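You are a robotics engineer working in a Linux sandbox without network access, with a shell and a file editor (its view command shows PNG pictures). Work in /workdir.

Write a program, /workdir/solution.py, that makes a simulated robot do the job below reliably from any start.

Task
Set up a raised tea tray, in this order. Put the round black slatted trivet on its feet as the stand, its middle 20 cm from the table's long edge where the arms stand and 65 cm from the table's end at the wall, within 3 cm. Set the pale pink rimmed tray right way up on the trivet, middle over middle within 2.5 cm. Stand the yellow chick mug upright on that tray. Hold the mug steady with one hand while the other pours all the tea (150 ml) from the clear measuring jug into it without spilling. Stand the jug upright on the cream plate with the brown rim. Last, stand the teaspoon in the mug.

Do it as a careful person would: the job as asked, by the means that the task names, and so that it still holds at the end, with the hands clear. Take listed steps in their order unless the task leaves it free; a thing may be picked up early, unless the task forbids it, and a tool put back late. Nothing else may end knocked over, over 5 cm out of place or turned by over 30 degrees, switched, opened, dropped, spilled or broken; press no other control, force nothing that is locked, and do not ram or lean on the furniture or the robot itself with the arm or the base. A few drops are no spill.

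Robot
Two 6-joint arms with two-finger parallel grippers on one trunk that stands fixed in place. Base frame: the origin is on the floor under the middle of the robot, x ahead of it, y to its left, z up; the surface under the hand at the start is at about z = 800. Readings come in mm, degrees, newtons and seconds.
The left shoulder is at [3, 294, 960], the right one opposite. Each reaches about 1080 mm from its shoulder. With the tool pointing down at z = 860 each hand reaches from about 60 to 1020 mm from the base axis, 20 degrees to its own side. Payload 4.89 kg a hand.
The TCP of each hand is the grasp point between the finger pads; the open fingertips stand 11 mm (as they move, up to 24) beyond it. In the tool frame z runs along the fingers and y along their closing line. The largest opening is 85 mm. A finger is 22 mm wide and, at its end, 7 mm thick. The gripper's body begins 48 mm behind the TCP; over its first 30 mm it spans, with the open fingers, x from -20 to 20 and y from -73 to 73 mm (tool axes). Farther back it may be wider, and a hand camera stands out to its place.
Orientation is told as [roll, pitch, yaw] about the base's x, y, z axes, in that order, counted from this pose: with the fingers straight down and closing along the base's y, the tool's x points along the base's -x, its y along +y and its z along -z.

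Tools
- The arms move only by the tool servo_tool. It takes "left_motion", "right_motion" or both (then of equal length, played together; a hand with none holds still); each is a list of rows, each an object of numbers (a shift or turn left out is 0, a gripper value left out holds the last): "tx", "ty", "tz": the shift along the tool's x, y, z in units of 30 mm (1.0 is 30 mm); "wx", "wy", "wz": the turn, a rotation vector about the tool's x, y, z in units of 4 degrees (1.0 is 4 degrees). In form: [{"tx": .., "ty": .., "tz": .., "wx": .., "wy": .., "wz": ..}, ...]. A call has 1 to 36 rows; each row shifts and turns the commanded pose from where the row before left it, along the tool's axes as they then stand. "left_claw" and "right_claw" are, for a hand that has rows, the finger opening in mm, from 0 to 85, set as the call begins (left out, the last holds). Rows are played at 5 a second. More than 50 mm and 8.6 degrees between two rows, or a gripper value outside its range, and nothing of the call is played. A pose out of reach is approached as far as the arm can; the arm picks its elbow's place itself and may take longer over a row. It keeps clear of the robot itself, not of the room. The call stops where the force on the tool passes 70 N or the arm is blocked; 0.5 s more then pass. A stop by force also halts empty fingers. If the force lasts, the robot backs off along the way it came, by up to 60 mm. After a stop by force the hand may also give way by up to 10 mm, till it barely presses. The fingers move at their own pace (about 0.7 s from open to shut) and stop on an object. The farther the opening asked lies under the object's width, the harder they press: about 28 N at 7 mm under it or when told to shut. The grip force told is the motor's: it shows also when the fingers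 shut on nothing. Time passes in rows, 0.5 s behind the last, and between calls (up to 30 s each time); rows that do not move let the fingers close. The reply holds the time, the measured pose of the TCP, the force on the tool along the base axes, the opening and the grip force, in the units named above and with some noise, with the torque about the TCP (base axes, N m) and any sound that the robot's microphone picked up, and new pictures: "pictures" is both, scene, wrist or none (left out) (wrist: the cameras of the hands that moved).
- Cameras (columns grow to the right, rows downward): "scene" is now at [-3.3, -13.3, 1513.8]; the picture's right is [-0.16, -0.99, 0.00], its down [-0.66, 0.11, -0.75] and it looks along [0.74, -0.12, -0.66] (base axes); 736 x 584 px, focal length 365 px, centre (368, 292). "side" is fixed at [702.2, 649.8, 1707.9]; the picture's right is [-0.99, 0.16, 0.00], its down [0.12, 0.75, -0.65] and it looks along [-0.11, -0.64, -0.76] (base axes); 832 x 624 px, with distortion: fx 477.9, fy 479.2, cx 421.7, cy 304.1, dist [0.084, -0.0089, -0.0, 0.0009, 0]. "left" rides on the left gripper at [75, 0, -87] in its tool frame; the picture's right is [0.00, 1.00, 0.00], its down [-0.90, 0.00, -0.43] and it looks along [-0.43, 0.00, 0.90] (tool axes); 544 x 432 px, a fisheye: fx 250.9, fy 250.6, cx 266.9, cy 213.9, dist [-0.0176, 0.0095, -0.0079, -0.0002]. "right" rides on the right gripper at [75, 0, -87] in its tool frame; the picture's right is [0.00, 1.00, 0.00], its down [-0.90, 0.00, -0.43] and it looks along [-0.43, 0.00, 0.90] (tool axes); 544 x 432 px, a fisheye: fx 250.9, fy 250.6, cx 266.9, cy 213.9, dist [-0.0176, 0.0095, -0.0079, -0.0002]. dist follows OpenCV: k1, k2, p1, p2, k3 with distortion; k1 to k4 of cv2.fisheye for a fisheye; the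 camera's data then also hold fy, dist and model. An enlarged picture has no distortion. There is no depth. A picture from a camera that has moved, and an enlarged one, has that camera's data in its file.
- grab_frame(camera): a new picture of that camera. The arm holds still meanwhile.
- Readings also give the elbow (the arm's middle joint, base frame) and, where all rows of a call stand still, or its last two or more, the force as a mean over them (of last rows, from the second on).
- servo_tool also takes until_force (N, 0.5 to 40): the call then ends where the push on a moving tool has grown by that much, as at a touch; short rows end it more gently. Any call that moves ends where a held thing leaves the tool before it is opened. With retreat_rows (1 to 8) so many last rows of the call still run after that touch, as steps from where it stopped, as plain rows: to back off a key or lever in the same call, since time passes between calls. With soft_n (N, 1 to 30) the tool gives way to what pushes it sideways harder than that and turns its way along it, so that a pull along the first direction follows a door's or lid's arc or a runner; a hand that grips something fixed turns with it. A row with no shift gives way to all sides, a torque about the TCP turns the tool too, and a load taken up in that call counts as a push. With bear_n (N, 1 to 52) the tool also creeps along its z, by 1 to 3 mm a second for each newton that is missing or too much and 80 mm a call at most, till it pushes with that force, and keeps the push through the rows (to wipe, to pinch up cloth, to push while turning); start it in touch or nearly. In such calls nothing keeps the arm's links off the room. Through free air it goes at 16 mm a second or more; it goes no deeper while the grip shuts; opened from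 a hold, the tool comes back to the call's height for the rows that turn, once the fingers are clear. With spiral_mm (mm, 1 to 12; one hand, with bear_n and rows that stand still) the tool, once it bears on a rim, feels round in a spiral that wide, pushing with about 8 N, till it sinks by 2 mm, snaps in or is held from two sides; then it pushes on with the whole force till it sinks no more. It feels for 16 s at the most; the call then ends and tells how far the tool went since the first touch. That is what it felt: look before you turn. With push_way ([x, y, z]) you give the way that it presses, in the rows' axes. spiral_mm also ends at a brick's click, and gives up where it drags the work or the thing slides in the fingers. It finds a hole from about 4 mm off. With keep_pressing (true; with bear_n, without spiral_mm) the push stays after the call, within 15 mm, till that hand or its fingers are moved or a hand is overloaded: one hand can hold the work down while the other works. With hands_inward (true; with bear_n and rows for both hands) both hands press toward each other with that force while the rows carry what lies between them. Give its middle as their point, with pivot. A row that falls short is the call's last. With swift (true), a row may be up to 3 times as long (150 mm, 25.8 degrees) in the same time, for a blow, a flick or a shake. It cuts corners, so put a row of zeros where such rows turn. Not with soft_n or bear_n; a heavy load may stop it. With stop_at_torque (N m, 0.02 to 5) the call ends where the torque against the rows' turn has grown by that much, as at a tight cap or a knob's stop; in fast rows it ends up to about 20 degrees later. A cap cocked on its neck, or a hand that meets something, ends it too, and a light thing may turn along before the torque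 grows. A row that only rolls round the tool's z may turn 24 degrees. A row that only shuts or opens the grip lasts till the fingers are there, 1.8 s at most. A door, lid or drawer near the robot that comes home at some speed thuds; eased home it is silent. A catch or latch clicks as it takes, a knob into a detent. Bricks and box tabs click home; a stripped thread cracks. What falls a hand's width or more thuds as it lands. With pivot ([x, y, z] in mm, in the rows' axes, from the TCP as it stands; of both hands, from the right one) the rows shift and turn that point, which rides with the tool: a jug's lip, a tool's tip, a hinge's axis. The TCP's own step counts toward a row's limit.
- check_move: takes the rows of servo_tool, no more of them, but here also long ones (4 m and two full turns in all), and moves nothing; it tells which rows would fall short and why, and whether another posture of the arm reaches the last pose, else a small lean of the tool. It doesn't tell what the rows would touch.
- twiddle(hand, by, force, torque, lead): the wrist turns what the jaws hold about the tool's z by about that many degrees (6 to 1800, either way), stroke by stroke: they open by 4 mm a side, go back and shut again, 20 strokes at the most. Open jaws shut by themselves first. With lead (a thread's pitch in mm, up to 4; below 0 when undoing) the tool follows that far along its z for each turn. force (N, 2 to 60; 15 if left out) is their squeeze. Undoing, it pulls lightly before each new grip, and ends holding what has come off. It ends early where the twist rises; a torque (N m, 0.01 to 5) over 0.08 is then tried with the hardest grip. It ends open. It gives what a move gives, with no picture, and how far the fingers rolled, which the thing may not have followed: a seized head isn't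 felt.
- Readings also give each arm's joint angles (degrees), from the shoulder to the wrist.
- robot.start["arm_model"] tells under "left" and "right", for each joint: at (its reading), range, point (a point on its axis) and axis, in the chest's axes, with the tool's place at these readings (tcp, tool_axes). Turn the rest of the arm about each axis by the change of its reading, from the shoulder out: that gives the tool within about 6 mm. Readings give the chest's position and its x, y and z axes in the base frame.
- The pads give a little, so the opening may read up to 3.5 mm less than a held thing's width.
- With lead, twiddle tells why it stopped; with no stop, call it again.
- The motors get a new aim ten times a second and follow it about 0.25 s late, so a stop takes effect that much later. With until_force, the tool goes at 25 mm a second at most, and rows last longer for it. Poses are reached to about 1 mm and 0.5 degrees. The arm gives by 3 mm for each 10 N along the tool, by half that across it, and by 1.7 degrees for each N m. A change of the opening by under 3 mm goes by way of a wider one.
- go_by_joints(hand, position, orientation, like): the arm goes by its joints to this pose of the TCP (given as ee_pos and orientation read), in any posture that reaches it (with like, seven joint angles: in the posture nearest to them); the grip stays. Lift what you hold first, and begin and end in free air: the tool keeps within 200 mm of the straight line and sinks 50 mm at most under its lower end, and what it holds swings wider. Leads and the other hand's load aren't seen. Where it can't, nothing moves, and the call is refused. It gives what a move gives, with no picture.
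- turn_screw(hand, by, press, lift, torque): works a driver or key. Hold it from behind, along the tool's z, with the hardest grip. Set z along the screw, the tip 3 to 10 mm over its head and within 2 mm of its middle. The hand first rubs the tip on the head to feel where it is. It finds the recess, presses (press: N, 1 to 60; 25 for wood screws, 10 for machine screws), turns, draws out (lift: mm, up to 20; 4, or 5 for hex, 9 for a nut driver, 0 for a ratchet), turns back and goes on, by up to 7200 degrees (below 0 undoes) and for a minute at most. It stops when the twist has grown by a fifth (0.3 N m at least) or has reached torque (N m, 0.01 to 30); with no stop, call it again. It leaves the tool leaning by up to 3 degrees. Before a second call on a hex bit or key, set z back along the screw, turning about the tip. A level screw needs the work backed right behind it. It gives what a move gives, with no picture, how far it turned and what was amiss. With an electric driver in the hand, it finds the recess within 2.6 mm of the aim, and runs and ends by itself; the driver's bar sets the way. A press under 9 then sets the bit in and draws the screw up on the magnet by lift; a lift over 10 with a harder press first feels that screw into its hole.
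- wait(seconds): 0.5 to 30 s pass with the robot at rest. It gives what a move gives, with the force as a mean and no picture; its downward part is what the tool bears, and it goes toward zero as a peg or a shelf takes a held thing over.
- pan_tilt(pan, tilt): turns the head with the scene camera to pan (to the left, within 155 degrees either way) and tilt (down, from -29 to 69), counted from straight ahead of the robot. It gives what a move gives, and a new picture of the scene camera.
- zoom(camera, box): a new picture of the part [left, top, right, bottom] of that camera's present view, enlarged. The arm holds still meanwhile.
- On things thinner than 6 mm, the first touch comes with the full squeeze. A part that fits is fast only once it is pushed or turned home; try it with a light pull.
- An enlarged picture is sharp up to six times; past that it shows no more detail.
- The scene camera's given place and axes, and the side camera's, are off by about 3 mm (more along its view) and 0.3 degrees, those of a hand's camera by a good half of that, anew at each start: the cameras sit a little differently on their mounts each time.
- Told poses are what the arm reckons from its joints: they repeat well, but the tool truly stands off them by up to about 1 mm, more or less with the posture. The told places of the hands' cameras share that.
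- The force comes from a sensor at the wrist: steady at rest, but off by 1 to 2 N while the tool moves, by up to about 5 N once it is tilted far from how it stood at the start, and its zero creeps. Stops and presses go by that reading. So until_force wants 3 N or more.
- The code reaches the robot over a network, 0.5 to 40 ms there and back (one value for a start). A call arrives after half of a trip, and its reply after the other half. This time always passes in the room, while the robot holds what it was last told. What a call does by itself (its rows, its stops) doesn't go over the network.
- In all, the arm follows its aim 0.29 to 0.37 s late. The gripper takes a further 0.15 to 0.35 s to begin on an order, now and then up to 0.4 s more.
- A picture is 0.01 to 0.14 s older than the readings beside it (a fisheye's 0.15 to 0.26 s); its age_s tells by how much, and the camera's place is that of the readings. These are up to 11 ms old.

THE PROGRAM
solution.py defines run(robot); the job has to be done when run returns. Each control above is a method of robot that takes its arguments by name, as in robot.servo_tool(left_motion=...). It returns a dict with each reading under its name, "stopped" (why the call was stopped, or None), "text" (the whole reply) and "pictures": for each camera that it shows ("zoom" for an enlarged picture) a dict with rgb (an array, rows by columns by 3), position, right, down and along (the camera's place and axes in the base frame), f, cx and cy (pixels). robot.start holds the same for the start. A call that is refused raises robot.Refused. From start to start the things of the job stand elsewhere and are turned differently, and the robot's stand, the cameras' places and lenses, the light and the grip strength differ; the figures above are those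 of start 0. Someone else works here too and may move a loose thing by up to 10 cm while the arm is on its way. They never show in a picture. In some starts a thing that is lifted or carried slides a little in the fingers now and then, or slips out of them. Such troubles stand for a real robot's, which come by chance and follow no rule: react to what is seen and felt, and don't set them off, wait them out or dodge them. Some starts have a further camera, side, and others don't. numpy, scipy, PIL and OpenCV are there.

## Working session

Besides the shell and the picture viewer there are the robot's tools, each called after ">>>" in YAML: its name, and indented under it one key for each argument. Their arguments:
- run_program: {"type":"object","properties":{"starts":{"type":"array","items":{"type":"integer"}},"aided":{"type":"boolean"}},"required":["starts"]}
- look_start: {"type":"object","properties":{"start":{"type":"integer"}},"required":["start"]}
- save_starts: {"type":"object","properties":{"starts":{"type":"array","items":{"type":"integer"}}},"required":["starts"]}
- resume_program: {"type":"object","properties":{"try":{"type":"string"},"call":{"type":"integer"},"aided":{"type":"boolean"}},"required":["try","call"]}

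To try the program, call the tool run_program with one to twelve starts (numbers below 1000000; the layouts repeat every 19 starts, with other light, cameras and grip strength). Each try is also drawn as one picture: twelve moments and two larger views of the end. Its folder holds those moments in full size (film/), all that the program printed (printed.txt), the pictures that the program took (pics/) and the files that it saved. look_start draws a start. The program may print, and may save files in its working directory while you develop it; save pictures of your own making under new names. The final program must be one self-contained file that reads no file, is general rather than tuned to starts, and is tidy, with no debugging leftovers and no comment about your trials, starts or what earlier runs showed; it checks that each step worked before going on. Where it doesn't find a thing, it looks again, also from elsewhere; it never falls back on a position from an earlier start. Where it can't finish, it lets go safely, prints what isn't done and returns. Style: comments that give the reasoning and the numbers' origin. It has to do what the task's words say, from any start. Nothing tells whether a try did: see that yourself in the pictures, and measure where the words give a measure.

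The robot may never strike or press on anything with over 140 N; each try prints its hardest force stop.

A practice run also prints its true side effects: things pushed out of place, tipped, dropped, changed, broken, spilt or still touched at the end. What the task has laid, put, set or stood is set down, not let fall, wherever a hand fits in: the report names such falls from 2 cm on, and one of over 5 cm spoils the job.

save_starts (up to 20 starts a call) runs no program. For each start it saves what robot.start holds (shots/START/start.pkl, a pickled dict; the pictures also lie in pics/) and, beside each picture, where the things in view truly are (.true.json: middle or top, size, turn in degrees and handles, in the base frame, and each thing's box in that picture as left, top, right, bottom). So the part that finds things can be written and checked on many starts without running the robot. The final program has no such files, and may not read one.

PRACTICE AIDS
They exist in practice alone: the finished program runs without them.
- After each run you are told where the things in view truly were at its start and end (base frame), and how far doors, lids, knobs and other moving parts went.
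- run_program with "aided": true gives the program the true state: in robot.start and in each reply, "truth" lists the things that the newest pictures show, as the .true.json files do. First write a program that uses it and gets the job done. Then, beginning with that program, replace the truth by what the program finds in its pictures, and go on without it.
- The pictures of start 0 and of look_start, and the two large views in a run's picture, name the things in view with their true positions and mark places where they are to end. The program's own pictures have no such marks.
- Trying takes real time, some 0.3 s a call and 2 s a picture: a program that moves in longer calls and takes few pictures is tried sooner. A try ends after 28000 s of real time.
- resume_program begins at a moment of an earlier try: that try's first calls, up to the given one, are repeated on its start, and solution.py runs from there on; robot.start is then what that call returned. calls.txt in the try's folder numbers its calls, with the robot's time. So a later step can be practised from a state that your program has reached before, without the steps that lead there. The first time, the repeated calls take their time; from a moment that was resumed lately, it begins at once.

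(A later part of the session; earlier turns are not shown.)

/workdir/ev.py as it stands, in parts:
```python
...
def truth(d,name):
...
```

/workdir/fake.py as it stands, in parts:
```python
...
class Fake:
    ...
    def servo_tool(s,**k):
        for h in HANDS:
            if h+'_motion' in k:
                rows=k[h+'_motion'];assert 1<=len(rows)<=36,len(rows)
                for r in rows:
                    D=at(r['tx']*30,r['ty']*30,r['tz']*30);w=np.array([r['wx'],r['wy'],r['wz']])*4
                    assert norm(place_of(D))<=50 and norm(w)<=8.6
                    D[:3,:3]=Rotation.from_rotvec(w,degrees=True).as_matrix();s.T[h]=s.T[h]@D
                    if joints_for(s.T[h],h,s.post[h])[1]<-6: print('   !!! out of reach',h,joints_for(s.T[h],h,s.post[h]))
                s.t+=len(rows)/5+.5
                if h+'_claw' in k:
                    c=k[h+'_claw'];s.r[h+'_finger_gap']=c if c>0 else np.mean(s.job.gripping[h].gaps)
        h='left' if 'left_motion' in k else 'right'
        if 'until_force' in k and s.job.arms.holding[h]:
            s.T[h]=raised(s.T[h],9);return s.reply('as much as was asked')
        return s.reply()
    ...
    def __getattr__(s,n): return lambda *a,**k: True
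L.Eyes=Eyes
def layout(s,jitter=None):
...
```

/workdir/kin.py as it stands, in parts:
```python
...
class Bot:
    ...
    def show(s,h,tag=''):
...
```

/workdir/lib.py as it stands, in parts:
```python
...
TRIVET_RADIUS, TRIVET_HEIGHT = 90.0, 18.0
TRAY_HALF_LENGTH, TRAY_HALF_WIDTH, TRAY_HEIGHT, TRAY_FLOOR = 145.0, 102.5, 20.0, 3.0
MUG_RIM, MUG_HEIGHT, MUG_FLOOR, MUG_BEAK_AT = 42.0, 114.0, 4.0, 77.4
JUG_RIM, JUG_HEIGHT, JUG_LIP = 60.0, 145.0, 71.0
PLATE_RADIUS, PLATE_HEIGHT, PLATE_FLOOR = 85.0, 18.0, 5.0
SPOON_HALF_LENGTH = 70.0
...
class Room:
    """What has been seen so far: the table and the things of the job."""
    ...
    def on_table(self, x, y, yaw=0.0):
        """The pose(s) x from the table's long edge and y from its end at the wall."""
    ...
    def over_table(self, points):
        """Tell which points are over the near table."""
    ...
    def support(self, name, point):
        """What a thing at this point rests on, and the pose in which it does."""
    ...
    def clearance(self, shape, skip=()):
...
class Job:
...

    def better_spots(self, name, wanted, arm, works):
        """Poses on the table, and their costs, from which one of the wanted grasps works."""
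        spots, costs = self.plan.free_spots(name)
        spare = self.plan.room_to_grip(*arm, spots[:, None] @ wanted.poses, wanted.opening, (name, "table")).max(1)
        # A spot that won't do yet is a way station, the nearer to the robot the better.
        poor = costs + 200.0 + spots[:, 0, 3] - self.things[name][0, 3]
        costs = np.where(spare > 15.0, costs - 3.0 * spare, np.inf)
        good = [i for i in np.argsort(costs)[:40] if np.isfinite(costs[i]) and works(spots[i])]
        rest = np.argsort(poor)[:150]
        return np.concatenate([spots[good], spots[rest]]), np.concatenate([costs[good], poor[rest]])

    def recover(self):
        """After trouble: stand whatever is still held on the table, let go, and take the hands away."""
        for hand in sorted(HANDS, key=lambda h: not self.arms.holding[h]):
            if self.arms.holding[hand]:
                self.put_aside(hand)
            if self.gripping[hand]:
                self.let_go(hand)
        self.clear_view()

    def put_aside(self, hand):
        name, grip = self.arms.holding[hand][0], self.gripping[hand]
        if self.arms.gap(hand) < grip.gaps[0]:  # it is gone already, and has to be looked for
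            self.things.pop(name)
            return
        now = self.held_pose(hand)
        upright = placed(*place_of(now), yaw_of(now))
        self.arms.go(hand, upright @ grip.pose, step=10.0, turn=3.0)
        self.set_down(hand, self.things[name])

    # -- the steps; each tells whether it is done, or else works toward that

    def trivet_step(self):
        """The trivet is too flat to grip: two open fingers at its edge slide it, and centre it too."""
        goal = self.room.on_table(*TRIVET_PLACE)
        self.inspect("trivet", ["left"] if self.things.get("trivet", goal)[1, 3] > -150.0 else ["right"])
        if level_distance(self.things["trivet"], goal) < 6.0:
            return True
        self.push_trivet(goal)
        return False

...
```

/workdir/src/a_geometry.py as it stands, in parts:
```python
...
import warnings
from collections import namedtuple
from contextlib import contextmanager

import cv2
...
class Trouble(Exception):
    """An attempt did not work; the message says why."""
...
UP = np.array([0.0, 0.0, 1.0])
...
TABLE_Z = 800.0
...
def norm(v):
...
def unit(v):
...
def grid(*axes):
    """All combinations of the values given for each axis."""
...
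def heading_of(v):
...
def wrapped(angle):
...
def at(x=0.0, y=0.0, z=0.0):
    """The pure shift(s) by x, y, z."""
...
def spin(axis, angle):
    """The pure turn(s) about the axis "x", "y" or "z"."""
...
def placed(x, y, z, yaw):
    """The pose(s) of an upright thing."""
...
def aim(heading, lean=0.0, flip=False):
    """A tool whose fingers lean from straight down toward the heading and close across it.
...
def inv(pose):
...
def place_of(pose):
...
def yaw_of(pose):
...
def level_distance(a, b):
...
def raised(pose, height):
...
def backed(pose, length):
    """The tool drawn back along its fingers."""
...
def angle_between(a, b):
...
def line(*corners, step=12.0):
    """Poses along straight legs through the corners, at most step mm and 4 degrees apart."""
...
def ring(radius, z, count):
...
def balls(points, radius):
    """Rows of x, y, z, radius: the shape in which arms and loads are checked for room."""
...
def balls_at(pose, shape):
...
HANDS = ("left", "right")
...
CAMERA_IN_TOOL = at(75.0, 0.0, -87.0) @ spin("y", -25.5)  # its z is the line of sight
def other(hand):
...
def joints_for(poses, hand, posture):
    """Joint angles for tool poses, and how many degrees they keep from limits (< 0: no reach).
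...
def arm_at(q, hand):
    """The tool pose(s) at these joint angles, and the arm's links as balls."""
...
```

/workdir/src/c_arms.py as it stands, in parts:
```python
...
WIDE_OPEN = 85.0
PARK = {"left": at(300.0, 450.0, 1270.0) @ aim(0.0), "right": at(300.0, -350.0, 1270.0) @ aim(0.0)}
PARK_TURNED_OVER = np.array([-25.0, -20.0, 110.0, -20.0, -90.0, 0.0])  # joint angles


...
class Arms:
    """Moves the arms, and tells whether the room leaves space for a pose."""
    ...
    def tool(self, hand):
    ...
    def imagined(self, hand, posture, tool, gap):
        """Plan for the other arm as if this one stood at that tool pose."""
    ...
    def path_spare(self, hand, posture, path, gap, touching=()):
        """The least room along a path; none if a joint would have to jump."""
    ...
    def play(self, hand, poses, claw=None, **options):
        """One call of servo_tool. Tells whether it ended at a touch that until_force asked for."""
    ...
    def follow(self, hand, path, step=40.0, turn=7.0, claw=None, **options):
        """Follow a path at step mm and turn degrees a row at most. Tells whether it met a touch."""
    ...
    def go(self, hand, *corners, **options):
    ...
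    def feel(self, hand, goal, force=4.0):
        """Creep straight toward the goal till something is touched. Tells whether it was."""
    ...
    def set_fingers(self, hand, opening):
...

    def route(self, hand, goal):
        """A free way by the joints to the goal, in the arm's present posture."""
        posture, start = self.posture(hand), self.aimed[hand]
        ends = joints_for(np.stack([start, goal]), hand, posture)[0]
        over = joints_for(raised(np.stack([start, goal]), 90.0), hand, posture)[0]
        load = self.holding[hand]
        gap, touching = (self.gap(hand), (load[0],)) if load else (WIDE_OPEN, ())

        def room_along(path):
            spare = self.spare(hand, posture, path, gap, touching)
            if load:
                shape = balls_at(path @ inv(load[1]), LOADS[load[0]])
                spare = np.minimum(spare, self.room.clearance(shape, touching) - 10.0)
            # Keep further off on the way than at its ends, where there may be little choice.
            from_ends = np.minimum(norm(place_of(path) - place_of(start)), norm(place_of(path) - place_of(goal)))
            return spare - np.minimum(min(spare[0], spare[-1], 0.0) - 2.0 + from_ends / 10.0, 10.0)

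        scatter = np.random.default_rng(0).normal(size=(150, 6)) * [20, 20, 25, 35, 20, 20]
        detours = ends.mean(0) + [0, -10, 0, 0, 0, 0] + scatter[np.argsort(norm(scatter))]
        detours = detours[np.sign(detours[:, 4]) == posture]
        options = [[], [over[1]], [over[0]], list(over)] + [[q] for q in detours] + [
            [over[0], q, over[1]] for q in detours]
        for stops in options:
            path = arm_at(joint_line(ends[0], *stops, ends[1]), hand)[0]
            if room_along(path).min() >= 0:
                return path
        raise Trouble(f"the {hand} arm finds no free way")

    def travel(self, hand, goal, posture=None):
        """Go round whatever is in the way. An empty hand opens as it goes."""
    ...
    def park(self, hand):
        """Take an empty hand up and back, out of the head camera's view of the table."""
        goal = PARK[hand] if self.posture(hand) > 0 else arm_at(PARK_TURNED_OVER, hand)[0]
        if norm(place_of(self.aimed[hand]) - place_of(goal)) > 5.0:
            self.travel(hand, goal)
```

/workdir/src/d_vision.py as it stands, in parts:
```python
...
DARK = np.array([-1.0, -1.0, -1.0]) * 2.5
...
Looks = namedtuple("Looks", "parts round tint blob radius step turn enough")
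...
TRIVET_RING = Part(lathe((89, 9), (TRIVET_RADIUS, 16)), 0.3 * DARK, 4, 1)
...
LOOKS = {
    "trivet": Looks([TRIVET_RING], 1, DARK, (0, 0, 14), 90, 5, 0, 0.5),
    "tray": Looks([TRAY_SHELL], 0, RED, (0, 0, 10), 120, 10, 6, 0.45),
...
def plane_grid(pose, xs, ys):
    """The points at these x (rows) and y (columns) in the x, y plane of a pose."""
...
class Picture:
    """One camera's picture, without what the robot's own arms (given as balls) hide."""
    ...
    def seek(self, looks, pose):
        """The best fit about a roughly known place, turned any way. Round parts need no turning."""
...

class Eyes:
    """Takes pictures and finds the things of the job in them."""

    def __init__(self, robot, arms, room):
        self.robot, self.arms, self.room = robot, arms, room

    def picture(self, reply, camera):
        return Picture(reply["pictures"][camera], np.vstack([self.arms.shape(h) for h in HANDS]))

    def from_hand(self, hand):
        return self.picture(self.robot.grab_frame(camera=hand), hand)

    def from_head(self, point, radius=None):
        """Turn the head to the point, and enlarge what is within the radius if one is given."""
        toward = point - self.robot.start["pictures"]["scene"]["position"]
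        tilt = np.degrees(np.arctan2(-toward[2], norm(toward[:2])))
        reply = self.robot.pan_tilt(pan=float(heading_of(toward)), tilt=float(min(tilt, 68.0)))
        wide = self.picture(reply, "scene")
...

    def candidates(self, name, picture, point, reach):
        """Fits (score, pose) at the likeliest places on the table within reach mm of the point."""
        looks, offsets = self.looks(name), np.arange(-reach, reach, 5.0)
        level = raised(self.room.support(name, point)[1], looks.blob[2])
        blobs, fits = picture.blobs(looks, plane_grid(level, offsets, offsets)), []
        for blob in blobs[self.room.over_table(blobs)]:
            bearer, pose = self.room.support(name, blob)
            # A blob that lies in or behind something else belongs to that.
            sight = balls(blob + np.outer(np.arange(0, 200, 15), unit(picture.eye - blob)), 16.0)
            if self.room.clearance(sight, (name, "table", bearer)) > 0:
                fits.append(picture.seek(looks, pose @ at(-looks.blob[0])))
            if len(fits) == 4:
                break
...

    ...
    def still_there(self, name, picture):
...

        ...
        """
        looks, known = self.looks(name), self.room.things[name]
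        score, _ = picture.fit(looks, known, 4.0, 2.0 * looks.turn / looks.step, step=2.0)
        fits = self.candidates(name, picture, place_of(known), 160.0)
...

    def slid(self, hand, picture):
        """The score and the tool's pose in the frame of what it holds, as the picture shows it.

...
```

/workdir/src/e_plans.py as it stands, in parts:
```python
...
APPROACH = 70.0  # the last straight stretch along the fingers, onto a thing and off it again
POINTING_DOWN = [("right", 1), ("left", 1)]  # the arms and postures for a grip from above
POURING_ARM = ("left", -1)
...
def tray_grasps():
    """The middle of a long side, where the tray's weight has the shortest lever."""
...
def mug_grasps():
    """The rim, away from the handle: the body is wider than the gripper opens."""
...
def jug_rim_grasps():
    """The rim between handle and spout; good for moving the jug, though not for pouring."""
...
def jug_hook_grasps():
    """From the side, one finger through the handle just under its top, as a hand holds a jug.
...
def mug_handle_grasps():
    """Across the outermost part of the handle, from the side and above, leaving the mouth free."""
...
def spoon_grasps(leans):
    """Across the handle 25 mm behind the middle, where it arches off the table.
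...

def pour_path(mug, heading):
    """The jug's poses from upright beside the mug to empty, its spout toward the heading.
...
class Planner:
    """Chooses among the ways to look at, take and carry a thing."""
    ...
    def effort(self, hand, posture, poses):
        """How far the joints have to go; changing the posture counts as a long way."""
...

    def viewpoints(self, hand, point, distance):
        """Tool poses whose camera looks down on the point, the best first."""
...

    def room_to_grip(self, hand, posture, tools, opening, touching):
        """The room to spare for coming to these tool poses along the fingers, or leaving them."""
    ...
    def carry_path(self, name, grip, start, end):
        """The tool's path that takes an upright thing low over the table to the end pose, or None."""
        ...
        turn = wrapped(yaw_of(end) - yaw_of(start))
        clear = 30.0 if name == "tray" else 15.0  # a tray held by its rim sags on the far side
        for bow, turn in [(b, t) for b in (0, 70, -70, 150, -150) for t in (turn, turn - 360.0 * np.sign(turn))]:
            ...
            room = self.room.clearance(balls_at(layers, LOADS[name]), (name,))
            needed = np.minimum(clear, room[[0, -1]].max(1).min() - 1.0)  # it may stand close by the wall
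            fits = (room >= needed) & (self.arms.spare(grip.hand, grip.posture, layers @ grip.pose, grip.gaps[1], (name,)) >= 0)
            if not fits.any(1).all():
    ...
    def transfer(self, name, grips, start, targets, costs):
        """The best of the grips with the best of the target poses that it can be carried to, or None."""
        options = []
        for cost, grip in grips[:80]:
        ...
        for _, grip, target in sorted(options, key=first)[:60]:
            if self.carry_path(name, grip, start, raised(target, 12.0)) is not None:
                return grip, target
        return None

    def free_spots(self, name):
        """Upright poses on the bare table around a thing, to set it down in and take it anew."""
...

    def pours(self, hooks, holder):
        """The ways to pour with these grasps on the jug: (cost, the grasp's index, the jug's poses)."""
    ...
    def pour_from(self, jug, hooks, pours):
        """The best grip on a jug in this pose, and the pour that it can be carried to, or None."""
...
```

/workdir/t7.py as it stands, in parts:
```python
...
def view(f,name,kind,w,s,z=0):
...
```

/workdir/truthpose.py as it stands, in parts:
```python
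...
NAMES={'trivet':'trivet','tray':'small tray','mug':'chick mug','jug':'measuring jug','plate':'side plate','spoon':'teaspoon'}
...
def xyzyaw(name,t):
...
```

```bash
cd /workdir; cp -r src src_old; python - <<'EOF'
import re
def sub(f,a,b):
    s=open(f).read(); assert s.count(a)==1,(f,a,s.count(a)); open(f,'w').write(s.replace(a,b))
V='src/d_vision.py'
sub(V,'"trivet": Looks([TRIVET_RING], 1, DARK, (0, 0, 14), 90, 5, 0, 0.5)','"trivet": Looks([TRIVET_RING], 1, DARK, (0, 0, 14), 90, 5, 0, 0.4)')
s=open(V).read()
i=s.index('    def candidates(self'); j=s.index('    def slid(self')
s=s[:i]+'''    def plausible(self, name, picture, point):
        """Tell whether a point is on the table, and neither in nor behind another thing."""
        sight = balls(point + np.outer(np.arange(0, 200, 15), unit(picture.eye - point)), 16.0)
        skip = (name, "table", self.room.support(name, point)[0])
        return self.room.over_table(point[None])[0] and self.room.clearance(sight, skip) > 0

    def candidates(self, name, picture, point, reach):
        """Fits (score, pose) where a thing was, and at the likeliest places round the point."""
        looks, offsets = self.looks(name), np.arange(-reach, reach, 5.0)
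        level = raised(self.room.support(name, point)[1], looks.blob[2])
        blobs = picture.blobs(looks, plane_grid(level, offsets, offsets))
        blobs = islice((blob for blob in blobs if self.plausible(name, picture, blob)), 4)
        fits = [picture.seek(looks, self.room.support(name, blob)[1] @ at(-looks.blob[0]))
                for blob in blobs]
        fits = [(score, pose) for score, pose in fits
                if self.plausible(name, picture, place_of(pose @ at(*looks.blob)))]
        if name in self.room.things:
            fits.append(picture.seek(looks, self.room.things[name]))
        return fits

    def locate(self, name, picture, point, reach):
        """The score and pose of a thing within reach mm of the point; None if it doesn't show."""
        looks, fits = self.looks(name), self.candidates(name, picture, point, reach)
        if not fits:
            return None
        pose = max(fits, key=first)[1]
        pose = self.room.support(name, place_of(pose))[1] @ spin("z", yaw_of(pose))
        score, pose = picture.fit(looks, pose, 3.0 * looks.step, 2.0 * looks.turn)
        if name == "jug":  # its handle is so faint that only the finest steps are sure to find it
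            score, pose = picture.fit(looks, pose, 1.5, 180.0, step=1.25)
        return (score, pose) if score >= looks.enough else None

    def recheck(self, name, picture):
        """Tell whether a thing shows where it was measured, and its pose if it shows elsewhere.

        This is for pictures from close by, which show little of it and measure it less well.
        """
        looks, known = self.looks(name), self.room.things[name]
        score, _ = picture.fit(looks, known, 4.0, looks.turn, step=2.0)
        fits = self.candidates(name, picture, place_of(known), 160.0)
        rival, pose = max((fit for fit in fits if level_distance(fit[1], known) > 12.0),
                          key=first, default=(0.0, None))
        self.dbg = score, rival
        return (score > max(rival - 0.04, 0.7 * looks.enough),
                pose if rival > max(score + 0.04, looks.enough) else None)

'''.replace('4.0, looks.turn, step=2.0','4.0, 2.0 * looks.turn / looks.step, step=2.0')+s[j:]
open(V,'w').write(s)
sub('src/a_geometry.py','from collections import namedtuple\nfrom contextlib import contextmanager\n','from collections import Counter, namedtuple\nfrom contextlib import contextmanager\nfrom itertools import islice\n')
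A='src/c_arms.py'
sub(A,'PARK_TURNED_OVER = np.array([-25.0, -20.0, 110.0, -20.0, -90.0, 0.0])  # joint angles\n','')
sub(A,'''        goal = PARK[hand] if self.posture(hand) > 0 else arm_at(PARK_TURNED_OVER, hand)[0]
        if norm(place_of(self.aimed[hand]) - place_of(goal)) > 5.0:
            self.travel(hand, goal)
''','''        if norm(place_of(self.aimed[hand]) - place_of(PARK[hand])) > 5.0:
            self.travel(hand, PARK[hand], 1)
''')
sub(A,'''    def route(self, hand, goal):''','''    def weigh(self, hand):
        """The downward force on a hand at rest; it is told as a mean over rows that stand still."""
        self.play(hand, [self.aimed[hand]] * 6)
        return -self.readings[hand + "_force"][2]

    def route(self, hand, goal):''')
P='src/e_plans.py'
s=open(P).read()
i=s.index('    def viewpoints('); j=s.index('    def room_to_grip')
s=s[:i]+'''    def viewpoint(self, hand, point, distance, slant):
        """The cost and the tool pose of the best view down on a point, at about that slant."""
        tilt, heading, roll = grid(range(0, 49, 12), range(0, 360, 30), range(0, 360, 30))
        sight = at(*point) @ spin("z", heading) @ spin("y", 180.0 - tilt) @ spin("z", roll)
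        # The point shows 10 degrees off the picture's middle, on the side away from the fingers.
        poses = sight @ at(z=-distance) @ spin("y", -10.0) @ inv(CAMERA_IN_TOOL)
        spare = self.arms.spare(hand, 1, poses, WIDE_OPEN)
        costs = np.abs(tilt - slant) - 0.5 * spare + self.effort(hand, 1, poses)
        costs[spare < 5.0] = np.inf
        return costs.min(), poses[costs.argmin()]

'''+s[j:]
s=s.replace('''            needed = np.minimum(clear, room[[0, -1]].max(1).min() - 1.0)  # it may stand close by the wall
''','''            # It may stand close by the wall; then the room asked for grows as it comes away.
            away = 0.2 * norm(leg) * share[:, None] - 1.0
            needed = np.minimum(clear, np.minimum(room[0].max() + away, room[-1].max() + away[::-1]))
''').replace('clear = 30.0 if name == "tray" else 15.0','clear = 30.0 if name == "tray" else 20.0').replace('raised(target, 12.0)','raised(target, HOVER)')
s=s.replace('POINTING_DOWN = [','HOVER = 25.0  # how high over its place a load stops for a last look before it is lowered\nPOINTING_DOWN = [',1)
open(P,'w').write(s)
EOF
cat > src/f_job.py <<'EOF'


# ------------------------------------------------------------------------------------ the job

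TRIVET_PLACE = (200.0, 650.0)  # from the table's long edge and from its end at the wall
HANDLE_HEADING = -100.0  # the mug's handle points at the right arm, away from the pouring hand
# How high the top of each thing is, and from how far a hand's camera has all of it in view.
# They are sought in this order, so that the plate's dark rim is not taken for the trivet's ring.
VIEWS = {"plate": (PLATE_HEIGHT, 280.0), "trivet": (TRIVET_HEIGHT, 280.0),
         "tray": (TRAY_HEIGHT, 320.0), "mug": (MUG_HEIGHT, 200.0), "jug": (JUG_HEIGHT, 220.0),
         "spoon": (10.0, 230.0)}


class Handling:
    """Finding, taking and putting down the things."""

    def __init__(self, robot):
        self.room = Room()
        self.things = self.room.things
        self.arms = Arms(robot, self.room)
        self.plan = Planner(self.arms, self.room)
        self.eyes = Eyes(robot, self.arms, self.room)
        self.gripping = {hand: None for hand in HANDS}  # the grip that each hand has made
        self.measured = set()  # the things measured from above since they were last touched
        self.doubted = {}  # where a thing was thought to be when a close look missed it

    def clear_view(self, hands=HANDS):
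        for hand in hands:
            if not self.gripping[hand]:
                self.arms.park(hand)

    def look_down(self, point, distance, slant=0.0):
        """A picture of a point from above, by whichever free hand gets the better view."""
        cost, pose, hand = min(((*self.plan.viewpoint(hand, point, distance, slant), hand)
                                for hand in HANDS if not self.gripping[hand]), key=first)
        if not np.isfinite(cost):
            return self.eyes.from_head(point, distance)
        self.clear_view([other(hand)])
        self.arms.travel(hand, pose, 1)
        return self.eyes.from_hand(hand)

    def find_table(self):
        """Find the table's corner at the wall, which is ahead and to the right, and the things."""
        self.clear_view()
        guess = at(400.0, -600.0, TABLE_Z)
        pictures = chain((self.eyes.from_head(place_of(guess) + [x, y, 0.0])
                          for x, y in ((200.0, 380.0), (100.0, 100.0), (0.0, 550.0))),
                         (self.eyes.from_hand(hand) for hand in ("right",)))
        corners = (picture.table_corner(guess, 380.0) for picture in pictures)
        self.room.corner = next((corner for corner in corners if corner is not None), None)
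        if self.room.corner is None:
            raise Trouble("the table's corner at the wall was not found")
        self.search(VIEWS)
        # The head's camera leaves about 10 mm of error, a hand's from close by about 3.
        picture = self.look_down(place_of(self.room.on_table(130.0, 30.0)), 380.0)
        closer = picture.table_corner(self.room.corner, 60.0)
        if closer is not None:
            self.room.corner = closer

    def search(self, names):
        """Look over the table with the head, in three overlapping parts. Tells what was found."""
        self.clear_view()
        points = place_of(self.room.on_table(330.0, np.array([200.0, 620.0, 1040.0])))
        pictures, found = [self.eyes.from_head(point + 40.0 * UP, 450.0) for point in points], []
        for name in names:
            fits = [self.eyes.locate(name, *view, 450.0) for view in zip(pictures, points)]
            if any(fits):
                self.things[name] = max(filter(None, fits), key=first)[1]
                found.append(name)
        return found

    def places_to_look(self, name):
        """Points and slants: where a thing was, where the head sees it, and all over the table."""
        if name in self.things:
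            yield place_of(self.things[name]), 0.0
        if self.search([name]):
            yield place_of(self.things[name]), 0.0
        if name in self.things:
            yield place_of(self.things[name]), 24.0
        for y, x in zip(*grid(range(150, 1200, 250), (160, 440))):
            yield place_of(self.room.on_table(x, y)), 0.0

    def measure(self, name):
        """The pose of a thing, measured from above unless that is done and still holds."""
        if name in self.measured:
            return self.things[name]
        top, distance = VIEWS[name]
        for point, slant in self.places_to_look(name):
            for _ in range(2):  # once more if it shows far off the middle of the picture
                picture = self.look_down(point + top * UP, distance + 2.0 * slant, slant)
                fit = self.eyes.locate(name, picture, point, 220.0)
                if fit is None:
                    break
                self.things[name] = fit[1]
                if norm(place_of(fit[1]) - point) < 45.0:
                    self.measured.add(name)
                    return fit[1]
                point = place_of(fit[1])
        raise Trouble(f"the {name} was not found")

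    def confirm(self, name, picture, must_show=True):
        """Look at a thing while coming to it: someone may have moved it since it was measured."""
        known = self.things[name]
        if name in self.doubted and level_distance(self.doubted[name], known) < 8.0:
            return  # close looks miss it here, though the better one from above finds it
        shows, elsewhere = self.eyes.recheck(name, picture)
        if elsewhere is not None:
            self.things[name] = elsewhere
        if elsewhere is not None or (must_show and not shows):
            self.doubted[name] = known
            self.measured.discard(name)
            raise Trouble(f"the {name} is no longer seen where it was")

    def reach_for(self, hand, name, stops):
        """Creep through the stops toward a thing, with a look before each stretch and at the end."""
        for stop in stops:
            self.confirm(name, self.eyes.from_hand(hand))
            if self.arms.feel(hand, stop, 6.0):
                self.measured.discard(name)
                raise Trouble(f"the fingers met something on their way to the {name}")
        self.confirm(name, self.eyes.from_hand(hand))

    def close_on(self, name, grip):
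        """Bring the fingers round a thing and close them on it, or else back off again."""
        arms, hand, goal = self.arms, grip.hand, self.things[name] @ grip.pose
        # The spoon's handle is so low that the fingers come straight down and feel for the table.
        stops = raised(goal, np.array([70.0, 35.0, 8.0])) if name == "spoon" else backed(
            goal, APPROACH * np.array([1.0, 0.5, 0.0]))
        arms.travel(hand, stops[0], grip.posture)
        arms.set_fingers(hand, grip.opening)
        try:
            self.reach_for(hand, name, stops[1:])
            self.measured.discard(name)
            if name == "spoon":
                arms.feel(hand, raised(goal, -8.0), 3.0)
                arms.go(hand, raised(arms.aimed[hand], 0.5))
            arms.set_fingers(hand, 0.0)
            self.check_grip(name, grip)
        except Trouble:
            arms.set_fingers(hand, grip.opening)
            arms.go(hand, stops[0], step=15.0)
            raise
        self.gripping[hand] = grip

    def check_grip(self, name, grip):
        gap = self.arms.gap(grip.hand)
        if not grip.gaps[0] <= gap <= grip.gaps[1]:
            raise Trouble(f"the {name} is not between the fingers (gap {gap:.1f} mm)")

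    def take(self, name, grip):
        self.close_on(name, grip)
        self.arms.holding[grip.hand] = (name, grip.pose)
        self.arms.go(grip.hand, raised(self.arms.aimed[grip.hand], 18.0), step=6.0)
        self.check_load(grip.hand)

    def check_load(self, hand):
        name = self.arms.holding[hand][0]
        self.check_grip(name, self.gripping[hand])
        picture = self.eyes.from_hand(hand)
        self.eyes.slid(hand, picture)
        return picture

    def held_pose(self, hand):
        return self.arms.aimed[hand] @ inv(self.arms.holding[hand][1])

    def carry(self, hand, end):
        name = self.arms.holding[hand][0]
        path = self.plan.carry_path(name, self.gripping[hand], self.held_pose(hand), end)
        if path is None:
            raise Trouble(f"there is no free way for the {name}")
        self.arms.follow(hand, path, step=20.0, turn=5.0)
        return self.check_load(hand)

    def set_down(self, hand, target):
        """Carry the held thing to the target, lower it till it stands, and let go."""
        name, grasp = self.arms.holding[hand]
        picture = self.carry(hand, raised(target, HOVER))
        bearer = self.room.support(name, place_of(target))[0]
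        if bearer != "table":
            self.confirm(bearer, picture, must_show=False)
        if not self.arms.feel(hand, raised(target @ grasp, -10.0)):
            raise Trouble(f"nothing bears the {name} where it should stand")
        self.things[name] = target
        self.let_go(hand)

    def let_go(self, hand):
        arms, grip = self.arms, self.gripping[hand]
        arms.set_fingers(hand, grip.opening)
        arms.holding[hand] = self.gripping[hand] = None
        arms.go(hand, backed(arms.aimed[hand], APPROACH), step=15.0)

    def move(self, name, targets, costs):
        """Take a thing from above and set it down in one of the target poses."""
        for load in self.loads_on(name):
            self.measure(load)
            self.move(load, *self.plan.free_spots(load))
        here = self.measure(name)
        grips = self.plan.grips(name, here, FROM_ABOVE[name], POINTING_DOWN)
        grip, target = self.plan.transfer(name, grips, here, targets, costs)
        self.clear_view([other(grip.hand)])
        self.take(name, grip)
        self.set_down(grip.hand, target)

    def loads_on(self, bearer):
        return [name for name, pose in self.things.items()
                if pose[2, 3] > TABLE_Z + 1.0 and self.room.support(name, place_of(pose))[0] == bearer]

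    def put_aside(self, hand):
        """Stand a held thing on the table nearby, or at worst on whatever is under it."""
        arms, grip, now = self.arms, self.gripping[hand], self.held_pose(hand)
        name = arms.holding[hand][0]
        self.things[name] = self.room.support(name, place_of(now))[1] @ spin("z", yaw_of(now))
        if arms.gap(hand) < grip.gaps[0]:
            return  # it has slipped out, and will be looked for there
        try:
            spot = self.plan.transfer(name, [(0.0, grip)], now, *self.plan.free_spots(name))[1]
            if name == "spoon":  # it may hang steeply, and has to be turned level in free air
                arms.travel(hand, raised(spot, 60.0) @ grip.pose)
            self.set_down(hand, spot)
        except Trouble:
            if arms.holding[hand] and arms.gap(hand) >= grip.gaps[0]:
                arms.feel(hand, raised(arms.aimed[hand], TABLE_Z - 10.0 - self.held_pose(hand)[2, 3]))

    def release(self):
        """Set down whatever is still held, and let go with both hands."""
        for hand in sorted(HANDS, key=lambda hand: not self.arms.holding[hand]):
            if self.arms.holding[hand]:
                self.put_aside(hand)
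            if self.gripping[hand]:
                self.let_go(hand)


class Job(Handling):
    """The steps. Each tells whether it is seen to be done, and if not, works toward that."""

    def __init__(self, robot):
        super().__init__(robot)
        self.spoon_put_in = False

    def trivet_step(self):
        if self.room.corner is None:
            self.find_table()
        goal, trivet = self.room.on_table(*TRIVET_PLACE), self.measure("trivet")
        # The task allows 30 mm. It is worth getting closer only while the trivet is bare.
        if level_distance(trivet, goal) < (20.0 if self.loads_on("trivet") else 8.0):
            return True
        for load in self.loads_on("trivet"):
            self.measure(load)
            self.move(load, *self.plan.free_spots(load))
        self.push_trivet(*self.plan.push(trivet, goal))
        return False

    def push_trivet(self, hand, start, end):
        """The trivet is too flat to grip: two open fingers at its edge slide it, and centre it too."""
        arms = self.arms
        self.clear_view([other(hand)])
        arms.travel(hand, raised(start, APPROACH), 1)
        try:
            self.reach_for(hand, "trivet", [raised(start, APPROACH / 2.0), start])
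            self.measured.discard("trivet")
            # Sliding it takes about 3 N; far more means that it has run into something.
            blocked = arms.go(hand, end, step=5.0, until_force=15.0)
            course = unit(place_of(end) - place_of(start))
            slid = place_of(arms.aimed[hand]) - place_of(start) - RUN_UP * course
            self.things["trivet"] = at(*slid[:2]) @ self.things["trivet"]
            arms.go(hand, at(*(-10.0 * course)) @ arms.aimed[hand], step=15.0)
        finally:
            arms.go(hand, raised(arms.aimed[hand], APPROACH), step=15.0)
        if blocked:
            raise Trouble("the trivet has run into something")

    def tray_step(self):
        tray, trivet = self.measure("tray"), self.things["trivet"]
        # The task allows 25 mm.
        if level_distance(tray, trivet) < (20.0 if self.loads_on("tray") else 10.0):
            return True
        yaw = yaw_of(self.room.corner) + np.add(*grid((90, -90), (0, -15, 15)))
        targets = placed(*place_of(raised(trivet, TRIVET_HEIGHT)), yaw)
        self.move("tray", targets, np.abs(wrapped(yaw - yaw_of(tray))))
        return False

    def mug_step(self):
        if self.gripping["right"]:
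            return True
        mug, middle = self.measure("mug"), raised(self.things["tray"], TRAY_FLOOR)
        ready = self.room.jug_emptied or abs(wrapped(yaw_of(mug) - HANDLE_HEADING)) < 40.0
        if level_distance(mug, middle) < 30.0 and ready:
            return True
        # If the wrist can't turn the handle all the way, it is turned further on the tray.
        off = np.arange(-180.0, 180.0, 15.0)
        costs = 0.5 * np.abs(off) + 150.0 * (np.abs(off) > 25.0)
        self.move("mug", placed(*place_of(middle), HANDLE_HEADING + off), costs)
        return False

    def pour_step(self):
        if self.room.jug_emptied:
            return True
        arms, plan, mug = self.arms, self.plan, self.things["mug"]
        self.measure("plate")
        jug = self.measure("jug")
        self.clear_view(["right"])
        holds = plan.grips("mug", mug, mug_handle_grasps(), POINTING_DOWN[:1])
        if not holds:
            raise Trouble("the right hand can't reach the mug's handle")
        hold, hooks = holds[0][1], jug_hook_grasps()
        with arms.imagined(hold.hand, hold.posture, mug @ hold.pose, hold.opening):
            pours = plan.pours(hooks, hold.hand)
            chosen = plan.pour_from(jug, hooks, pours)
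            if chosen is None:
                wanted = hooks._replace(poses=hooks.poses[sorted({i for _, i, _ in pours})])
                spots = plan.better_spots("jug", wanted, POURING_ARM,
                                          lambda spot: plan.pour_from(spot, hooks, pours))
        if chosen is None:  # the handle is out of reach or points a bad way
            self.move("jug", *spots)
            return False
        hook, path = chosen
        self.clear_view(["left"])
        self.close_on("mug", hold)
        self.take("jug", hook)
        self.carry(hook.hand, path[0])
        self.check_grip("mug", hold)
        full = arms.weigh(hook.hand)
        self.tip_jug(hook.hand, path @ hook.pose)
        lost = full - arms.weigh(hook.hand)
        print("lost", lost)
        self.check_load(hook.hand)
        self.eyes.from_hand(hold.hand)
        self.room.jug_emptied = True
        return True

    def tip_jug(self, hand, path):
        """Tip the jug along the path, whose poses are one degree apart, and right it again."""
        arms = self.arms
        try:
            arms.follow(hand, path[:63], step=15.0, turn=3.0)
            arms.follow(hand, path[63:], turn=0.7)  # slowly, for a thin stream
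            arms.play(hand, [path[-1]] * 15)  # three seconds for the last drops
        finally:
            reached = angle_between(path, arms.aimed[hand]).argmin()
            arms.follow(hand, path[reached::-1], step=15.0, turn=3.0)

    def jug_step(self):
        hand, plate = POURING_ARM[0], self.measure("plate")
        targets = placed(*place_of(raised(plate, PLATE_FLOOR)), np.arange(0.0, 360.0, 15.0))
        if self.arms.holding[hand]:
            grips = [(0.0, self.gripping[hand])]
            self.set_down(hand, self.plan.transfer("jug", grips, self.held_pose(hand), targets, 0.0)[1])
            self.release()
        elif level_distance(self.measure("jug"), plate) < 15.0:
            return True
        else:
            self.move("jug", targets, 0.0)
        return False

    def spoon_step(self):
        if self.spoon_put_in:
            return True
        arms, steep = self.arms, spoon_grasps((30, 40, 50))
        spoon = self.measure("spoon")
        chosen = self.plan.spoon_into_mug(self.plan.grips("spoon", spoon, steep, POINTING_DOWN))
        if chosen is None:  # it lies so that the fingers can't lean toward its bowl
            self.move("spoon", *self.plan.better_spots("spoon", steep, POINTING_DOWN[0], lambda spot: True))
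            return False
        grip, goal = chosen
        hand = grip.hand
        self.clear_view([other(hand)])
        self.take("spoon", grip)
        arms.go(hand, raised(arms.aimed[hand], 25.0), step=12.0)
        over = raised(goal, MUG_HEIGHT + HOVER)
        arms.travel(hand, over)
        self.confirm("mug", self.check_load(hand), must_show=False)
        arms.feel(hand, raised(goal, -8.0), 3.0)
        self.check_load(hand)
        self.let_go(hand)
        self.eyes.from_hand(hand)
        self.things.pop("spoon")
        self.spoon_put_in = True
        self.look_down(place_of(self.things["mug"]) + MUG_HEIGHT * UP, 200.0)
        return False


def run(robot):
    job = Job(robot)
    steps = {"put the trivet in its place": job.trivet_step,
             "set the tray on the trivet": job.tray_step,
             "stand the mug on the tray": job.mug_step,
             "pour the tea into the mug": job.pour_step,
             "stand the jug on the plate": job.jug_step,
             "stand the spoon in the mug": job.spoon_step}
    # Each round goes through the steps from the first, so one that has come undone is done again.
    rounds, troubled, to_do = Counter(), False, list(steps)
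    while to_do and rounds[to_do[0]] < 8:
        try:
            if troubled:
                job.release()
            troubled, to_do = False, list(steps)
            while to_do and steps[to_do[0]]():
                to_do.pop(0)
        except (Trouble, robot.Refused) as trouble:
            print(f"Trying to {to_do[0]}: {trouble}.")
            troubled = True
        rounds.update(to_do[:1])
    for ending in (job.release, job.clear_view):
        try:
            ending()
        except (Trouble, robot.Refused) as trouble:
            print(f"Taking the hands away: {trouble}.")
    print("Not done: " + "; ".join(to_do) + "." if to_do else "All steps are done.")
EOF
python - <<'EOF'
def sub(f,a,b):
    s=open(f).read(); assert s.count(a)==1,(f,a,s.count(a)); open(f,'w').write(s.replace(a,b))
P='/workdir/src/e_plans.py'
sub('/workdir/src/a_geometry.py','from itertools import islice','from itertools import chain, islice')
sub(P,'''def pour_path(mug''','''FROM_ABOVE = {"tray": tray_grasps(), "mug": mug_grasps(), "jug": jug_rim_grasps(),
              "spoon": spoon_grasps(range(-40, 41, 20))}


def pour_path(mug''')
sub(P,'POINTING_DOWN = [("right"','RUN_UP = 15.0  # how far behind the trivet the fingers come down\nPOINTING_DOWN = [("right"')
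sub(P,'''                return grip, target
        return None
''','''                return grip, target
        raise Trouble(f"no grip takes the {name} to its place")
''')
sub(P,'that it can be carried to, or None."""\n        options = []','that it can be carried to."""\n        options = []')
sub(P,'''    def pours(self''','''    def better_spots(self, name, wanted, arm, works):
        """Poses on the table, and their costs, from which one of the wanted grasps works."""
        spots, costs = self.free_spots(name)
        tools = spots[:, None] @ wanted.poses
        spare = self.room_to_grip(*arm, tools, wanted.opening, (name, "table")).max(1, initial=0.0)
        # A spot that won't do yet is a way station, the nearer to the robot the better.
        poor = costs + 200.0 + spots[:, 0, 3] - self.room.things[name][0, 3]
        costs = np.where(spare > 15.0, costs - 3.0 * spare, np.inf)
        good = [i for i in np.argsort(costs)[:40] if np.isfinite(costs[i]) and works(spots[i])]
        rest = np.argsort(poor)[:150]
        return np.concatenate([spots[good], spots[rest]]), np.concatenate([costs[good], poor[rest]])

    def push(self, trivet, goal):
        """The hand, and its poses at both ends, for pushing the trivet to the goal.

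        Where no hand gets behind it, or something is in its way, it is first pushed aslant.
        """
        # Fingers 85 apart meet the edge 79.3 behind the middle; their front corners are put there,
        # level with the ring. They may stand askew of the course and lean, to get by things.
        askew, lean, flip = grid((0, -15, 15), (0, 15, -15, -30), (0, 1))
        corners = at(-79.3 + 8.0 * np.tan(np.radians(np.minimum(lean, 0.0))), 0.0, 9.0)
        behind = spin("z", askew) @ corners @ aim(0.0, lean, flip) @ at(11.0 - 22.0 * flip, 0.0, -11.0)
        leg = place_of(goal) - place_of(trivet)
        for veer in (0.0, 25.0, -25.0, 50.0, -50.0, 75.0, -75.0):
            course = placed(*place_of(trivet), heading_of(leg) + veer)
            length = norm(leg) if veer == 0.0 else 50.0
            swept = balls_at(line(course, course @ at(length))[1:], balls(ring(82.0, 10.0, 24), 8.0))
            if self.room.clearance(swept, ("trivet", "table")).min() < 0:
                continue
            options = []
            for (hand, posture), i in product(POINTING_DOWN, range(len(behind))):
                start, end = course @ at(np.array([-RUN_UP, length])) @ behind[i]
                path = line(raised(start, APPROACH), start, end)
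                spare = self.arms.path_spare(hand, posture, path, WIDE_OPEN, ("trivet", "table"))
                cost = abs(askew[i]) + 2.0 * abs(lean[i]) - 2.0 * spare + self.effort(hand, posture, start)
                if spare >= 0:
                    options.append((cost, hand, start, end))
            if options:
                return min(options, key=first)[1:]
        raise Trouble("no hand can push the trivet toward its place")

    def pours(self''')
sub('/workdir/src/a_geometry.py','from itertools import chain, islice','from itertools import chain, islice, product')
open(P,'a').write('''
    def spoon_into_mug(self, grips):
        """The best of the grips on the spoon and the tool's pose that stands it in the mug, or None."""
        # Bowl down and 12 degrees off the vertical, with the fingers coming in over the middle.
        floor = placed(*place_of(raised(self.room.things["mug"], MUG_FLOOR)), np.arange(0.0, 360.0, 15.0))
        targets = floor @ at(10.0) @ spin("y", 78.0) @ at(-SPOON_HALF_LENGTH, 0.0, -8.0)
        options = []
        for cost, grip in grips:
            tools, start = targets @ grip.pose, self.room.things["spoon"] @ grip.pose
            spare = np.minimum(*(self.arms.spare(grip.hand, grip.posture, raised(tools, height), grip.opening, ("mug",))
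                                 for height in (0.0, MUG_HEIGHT + HOVER)))
            q = joints_for(np.concatenate([tools, [start]]), grip.hand, grip.posture)[0]
            costs = cost - 2.0 * spare + 0.1 * np.abs(q[:-1] - q[-1]).max(-1)
            options += [(costs[i], grip, tools[i]) for i in np.flatnonzero(spare >= 0)]
        return min(options, key=first)[1:] if options else None
''')
EOF
cat > src/z_dev.py <<'EOF'


# ---- development logging (not part of the final program)
import pickle as _pickle, time as _time, sys as _sys
_sys.path.insert(0, '/workdir')
import truthpose as _tp
_run = run


class _Spy:
    def __init__(s, robot):
        s._r = robot; s.start = robot.start; s.Refused = robot.Refused; s.n = 0; s.last = robot.start
        s.log = open('log.txt', 'w'); s.truth = {}; s.T = {}

    def __getattr__(s, name):
        f = getattr(s._r, name)

        def call(**k):
            r = f(**k); s.n += 1
            fr = _sys._getframe(1); where = []; thing = None; job = None
            while fr and fr.f_code.co_name != 'run':
                if fr.f_code.co_name not in ('play', 'follow', '<genexpr>', '<listcomp>', 'go'): where.append(fr.f_code.co_name)
                if thing is None and isinstance(fr.f_locals.get('name'), str): thing = fr.f_locals['name']
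                fr = fr.f_back
            job = fr.f_locals.get('job')
            where = '>'.join(where[::-1]).replace('_step', '')
            if 'clock' in r: s.last = r
            txt = f"{s.n:3d} {s.last['clock']:6.1f} {where}"
            for h in HANDS:
                if h + '_motion' in k or k.get('hand') == h:
                    txt += f" {h[0]} n{len(k.get(h + '_motion', []))} {r[h + '_ee_pos']} {r[h + '_orientation']} F{r[h + '_force']} M{r[h + '_torque']} gap {r[h + '_finger_gap']} {r[h + '_gripper_force']}"
            if r.get('stopped'): txt += ' STOP ' + r['stopped'].replace('the force on the tool changed by as much as was asked', 'touch').split('; the comm')[0]
            txt += ''.join(' | ' + l for l in r['text'].split('\n') if 'sound' in l.lower() or 'left the' in l)
            for t in r.get('truth', []):
                if 'foot_top_z' in t and t['name'] in _tp.NAMES.values():
                    v = (t['centre'], t['yaw'], t['tilt'], t['foot_top_z'])
                    if r.get('pictures'): s.T[t['name']] = t
                    if s.truth.get(t['name']) != v:
                        s.truth[t['name']] = v; txt += f"\n        {t['name']} {v}"
            print(txt, file=s.log, flush=True)
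            for cam, c in (r.get('pictures') or {}).items():
                d = dict(c); d['rgb'] = cv2.imencode('.png', c['rgb'][:, :, ::-1])[1]
                state = dict(things=dict(job.things), corner=job.room.corner, holding=dict(job.arms.holding), emptied=job.room.jug_emptied)
                _pickle.dump(dict(cam=cam, pic=d, truth=r.get('truth'), note=(thing, where.split('>')[-2:][0]), where=where, args=k if name != 'servo_tool' else None, state=state,
                                  readings={a: b for a, b in s.last.items() if a not in ('pictures', 'text', 'truth')}), open(f'p{s.n:03d}_{cam}.pkl', 'wb'))
            return r
        return call


def _err(spy, name, pose):
    t = spy.T.get(_tp.NAMES[name])
    txt = f"at {np.round(place_of(pose), 1).tolist()} yaw {yaw_of(pose):.1f}"
    if t is None: return txt
    T = placed(*_tp.xyzyaw(name, t))
    return txt + f" err {level_distance(pose, T):.1f} mm {wrapped(yaw_of(pose) - yaw_of(T)):.1f} deg"


def run(robot):
    spy = _Spy(robot)
    locate, recheck, slid, corner = Eyes.locate, Eyes.recheck, Eyes.slid, Picture.table_corner
    say = lambda *a: print('      ##', *a, file=spy.log, flush=True)

    def _locate(s, name, *a):
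        r = locate(s, name, *a); say('locate', name, r and f"{r[0]:.2f} {_err(spy, name, r[1])}"); return r

    def _recheck(s, name, *a):
        r = recheck(s, name, *a); say('recheck', name, np.round(s.dbg, 2), r[0], r[1] is not None and _err(spy, name, r[1]), 'known', _err(spy, name, s.room.things[name])); return r

    def _slid(s, hand, *a):
        r = slid(s, hand, *a); name, grasp = s.arms.holding[hand]; D = inv(r[1]) @ grasp
        say('slid', name, f"{r[0]:.2f} shift {np.round(place_of(D), 1).tolist()} turn {np.round(Rotation.from_matrix(D[:3, :3]).as_rotvec(degrees=True), 1).tolist()}", 'supposed', _err(spy, name, s.arms.tool(hand) @ inv(grasp))); return r

    def _corner(s, *a):
        r = corner(s, *a); say('corner', r is not None and f"{np.round(place_of(r), 1).tolist()} {yaw_of(r):.2f} goal {np.round(place_of(r @ at(200, 650)), 1).tolist()}"); return r
    Eyes.locate, Eyes.recheck, Eyes.slid, Picture.table_corner = _locate, _recheck, _slid, _corner
    _run(spy)
    print('calls', spy.n, 'clock', spy.last['clock'], 'cpu', round(_time.process_time(), 1))
EOF
python - <<'EOF'
s=open('/workdir/fake.py').read()
i=s.index('class Eyes:'); j=s.index('L.Eyes=Eyes')
s=s[:i]+'''class Eyes:
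    def __init__(s,robot,arms,room): s.room=room;s.robot=robot
    def from_hand(s,*a): return s
    from_head=from_hand
    def table_corner(s,*a): return at(*s.robot.corner,800.)
    def locate(s,name,*a): return 1.0,s.room.things.get(name,s.robot.things[name])
    def recheck(s,*a): return True,None
    def slid(s,hand,*a): return 1.0,s.robot.job.arms.holding[hand][1]
    def __getattr__(s,n): return lambda *a,**k: True
'''+s[j:]
s=s.replace("s.r[h+'_finger_gap']=c if c>0 else np.mean(s.job.gripping[h].gaps)","s.r[h+'_finger_gap']=c if c>0 else 8.5")
open('/workdir/fake.py','w').write(s)
EOF
python build.py fake; python build.py dev; python build.py lib; (python fake.py 0 10 > f1.txt 2>&1 & python fake.py 10 19 > f2.txt 2>&1; wait); cat f1.txt f2.txt | grep -v '^lost'
```

```text
Not done: stand the spoon in the mug.
0 robot 500s calls 190 cpu 7.2 tray:r14 mug:r20 jug:l20 mug:r50 jug:l74 spoon:l19 spoon:l40 spoon:l40 spoon:l0 spoon:l0 spoon:l0 spoon:l0 spoon:l0
All steps are done.
1 robot 346s calls 117 cpu 4.6 tray:r14 mug:r0 jug:l40 mug:r50 jug:l74 spoon:r19 spoon:r40
All steps are done.
2 robot 307s calls 102 cpu 4.4 tray:r14 mug:r0 jug:l20 mug:r50 jug:l90 spoon:r40
All steps are done.
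3 robot 322s calls 105 cpu 5.9 tray:l17 mug:r29 jug:l4 mug:r50 jug:l90 spoon:l29
All steps are done.
4 robot 314s calls 104 cpu 6.2 tray:l14 mug:r40 jug:l4 mug:r50 jug:l90 spoon:r40
All steps are done.
5 robot 293s calls 93 cpu 2.8 tray:r14 mug:r0 mug:r50 jug:l74 spoon:r29
All steps are done.
6 robot 313s calls 107 cpu 6.2 tray:l17 mug:r40 jug:l4 mug:r50 jug:l74 spoon:l40
All steps are done.
7 robot 339s calls 117 cpu 8.5 tray:r14 mug:r10 jug:l10 mug:r50 jug:l74 spoon:r0 spoon:r40
All steps are done.
8 robot 359s calls 119 cpu 5.9 tray:l14 mug:r40 jug:r10 mug:r50 jug:l74 spoon:r19 spoon:r29
All steps are done.
9 robot 276s calls 90 cpu 2.9 tray:r14 mug:r20 mug:r50 jug:l74 spoon:r29
All steps are done.
10 robot 347s calls 116 cpu 5.1 tray:l14 mug:r19 jug:l20 mug:r50 jug:l74 spoon:l19 spoon:l50
All steps are done.
11 robot 345s calls 118 cpu 7.0 tray:r24 mug:r19 jug:l4 mug:r50 jug:l90 spoon:r0 spoon:r29
All steps are done.
12 robot 346s calls 117 cpu 5.6 tray:r14 mug:r20 jug:l20 mug:r50 jug:l74 spoon:r19 spoon:r29
All steps are done.
13 robot 309s calls 103 cpu 6.4 tray:r14 mug:r10 jug:l4 mug:r50 jug:l90 spoon:l29
All steps are done.
14 robot 344s calls 117 cpu 7.6 tray:r14 mug:r0 jug:l20 mug:r50 jug:l74 spoon:r0 spoon:r29
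Trying to stand the jug on the plate: no grip takes the jug to its place.
All steps are done.
15 robot 353s calls 125 cpu 7.4 tray:r14 mug:r29 jug:l4 mug:r50 jug:l90 jug:l4 spoon:r0 spoon:r29
All steps are done.
16 robot 369s calls 120 cpu 5.5 tray:l14 mug:r30 jug:r10 mug:r50 jug:l74 spoon:r19 spoon:r29
All steps are done.
17 robot 319s calls 103 cpu 7.9 tray:r14 mug:r10 jug:l10 mug:r50 jug:l90 spoon:r50
All steps are done.
18 robot 335s calls 114 cpu 6.4 tray:r14 mug:r0 jug:l30 mug:r50 jug:l90 spoon:r19 spoon:r50
```

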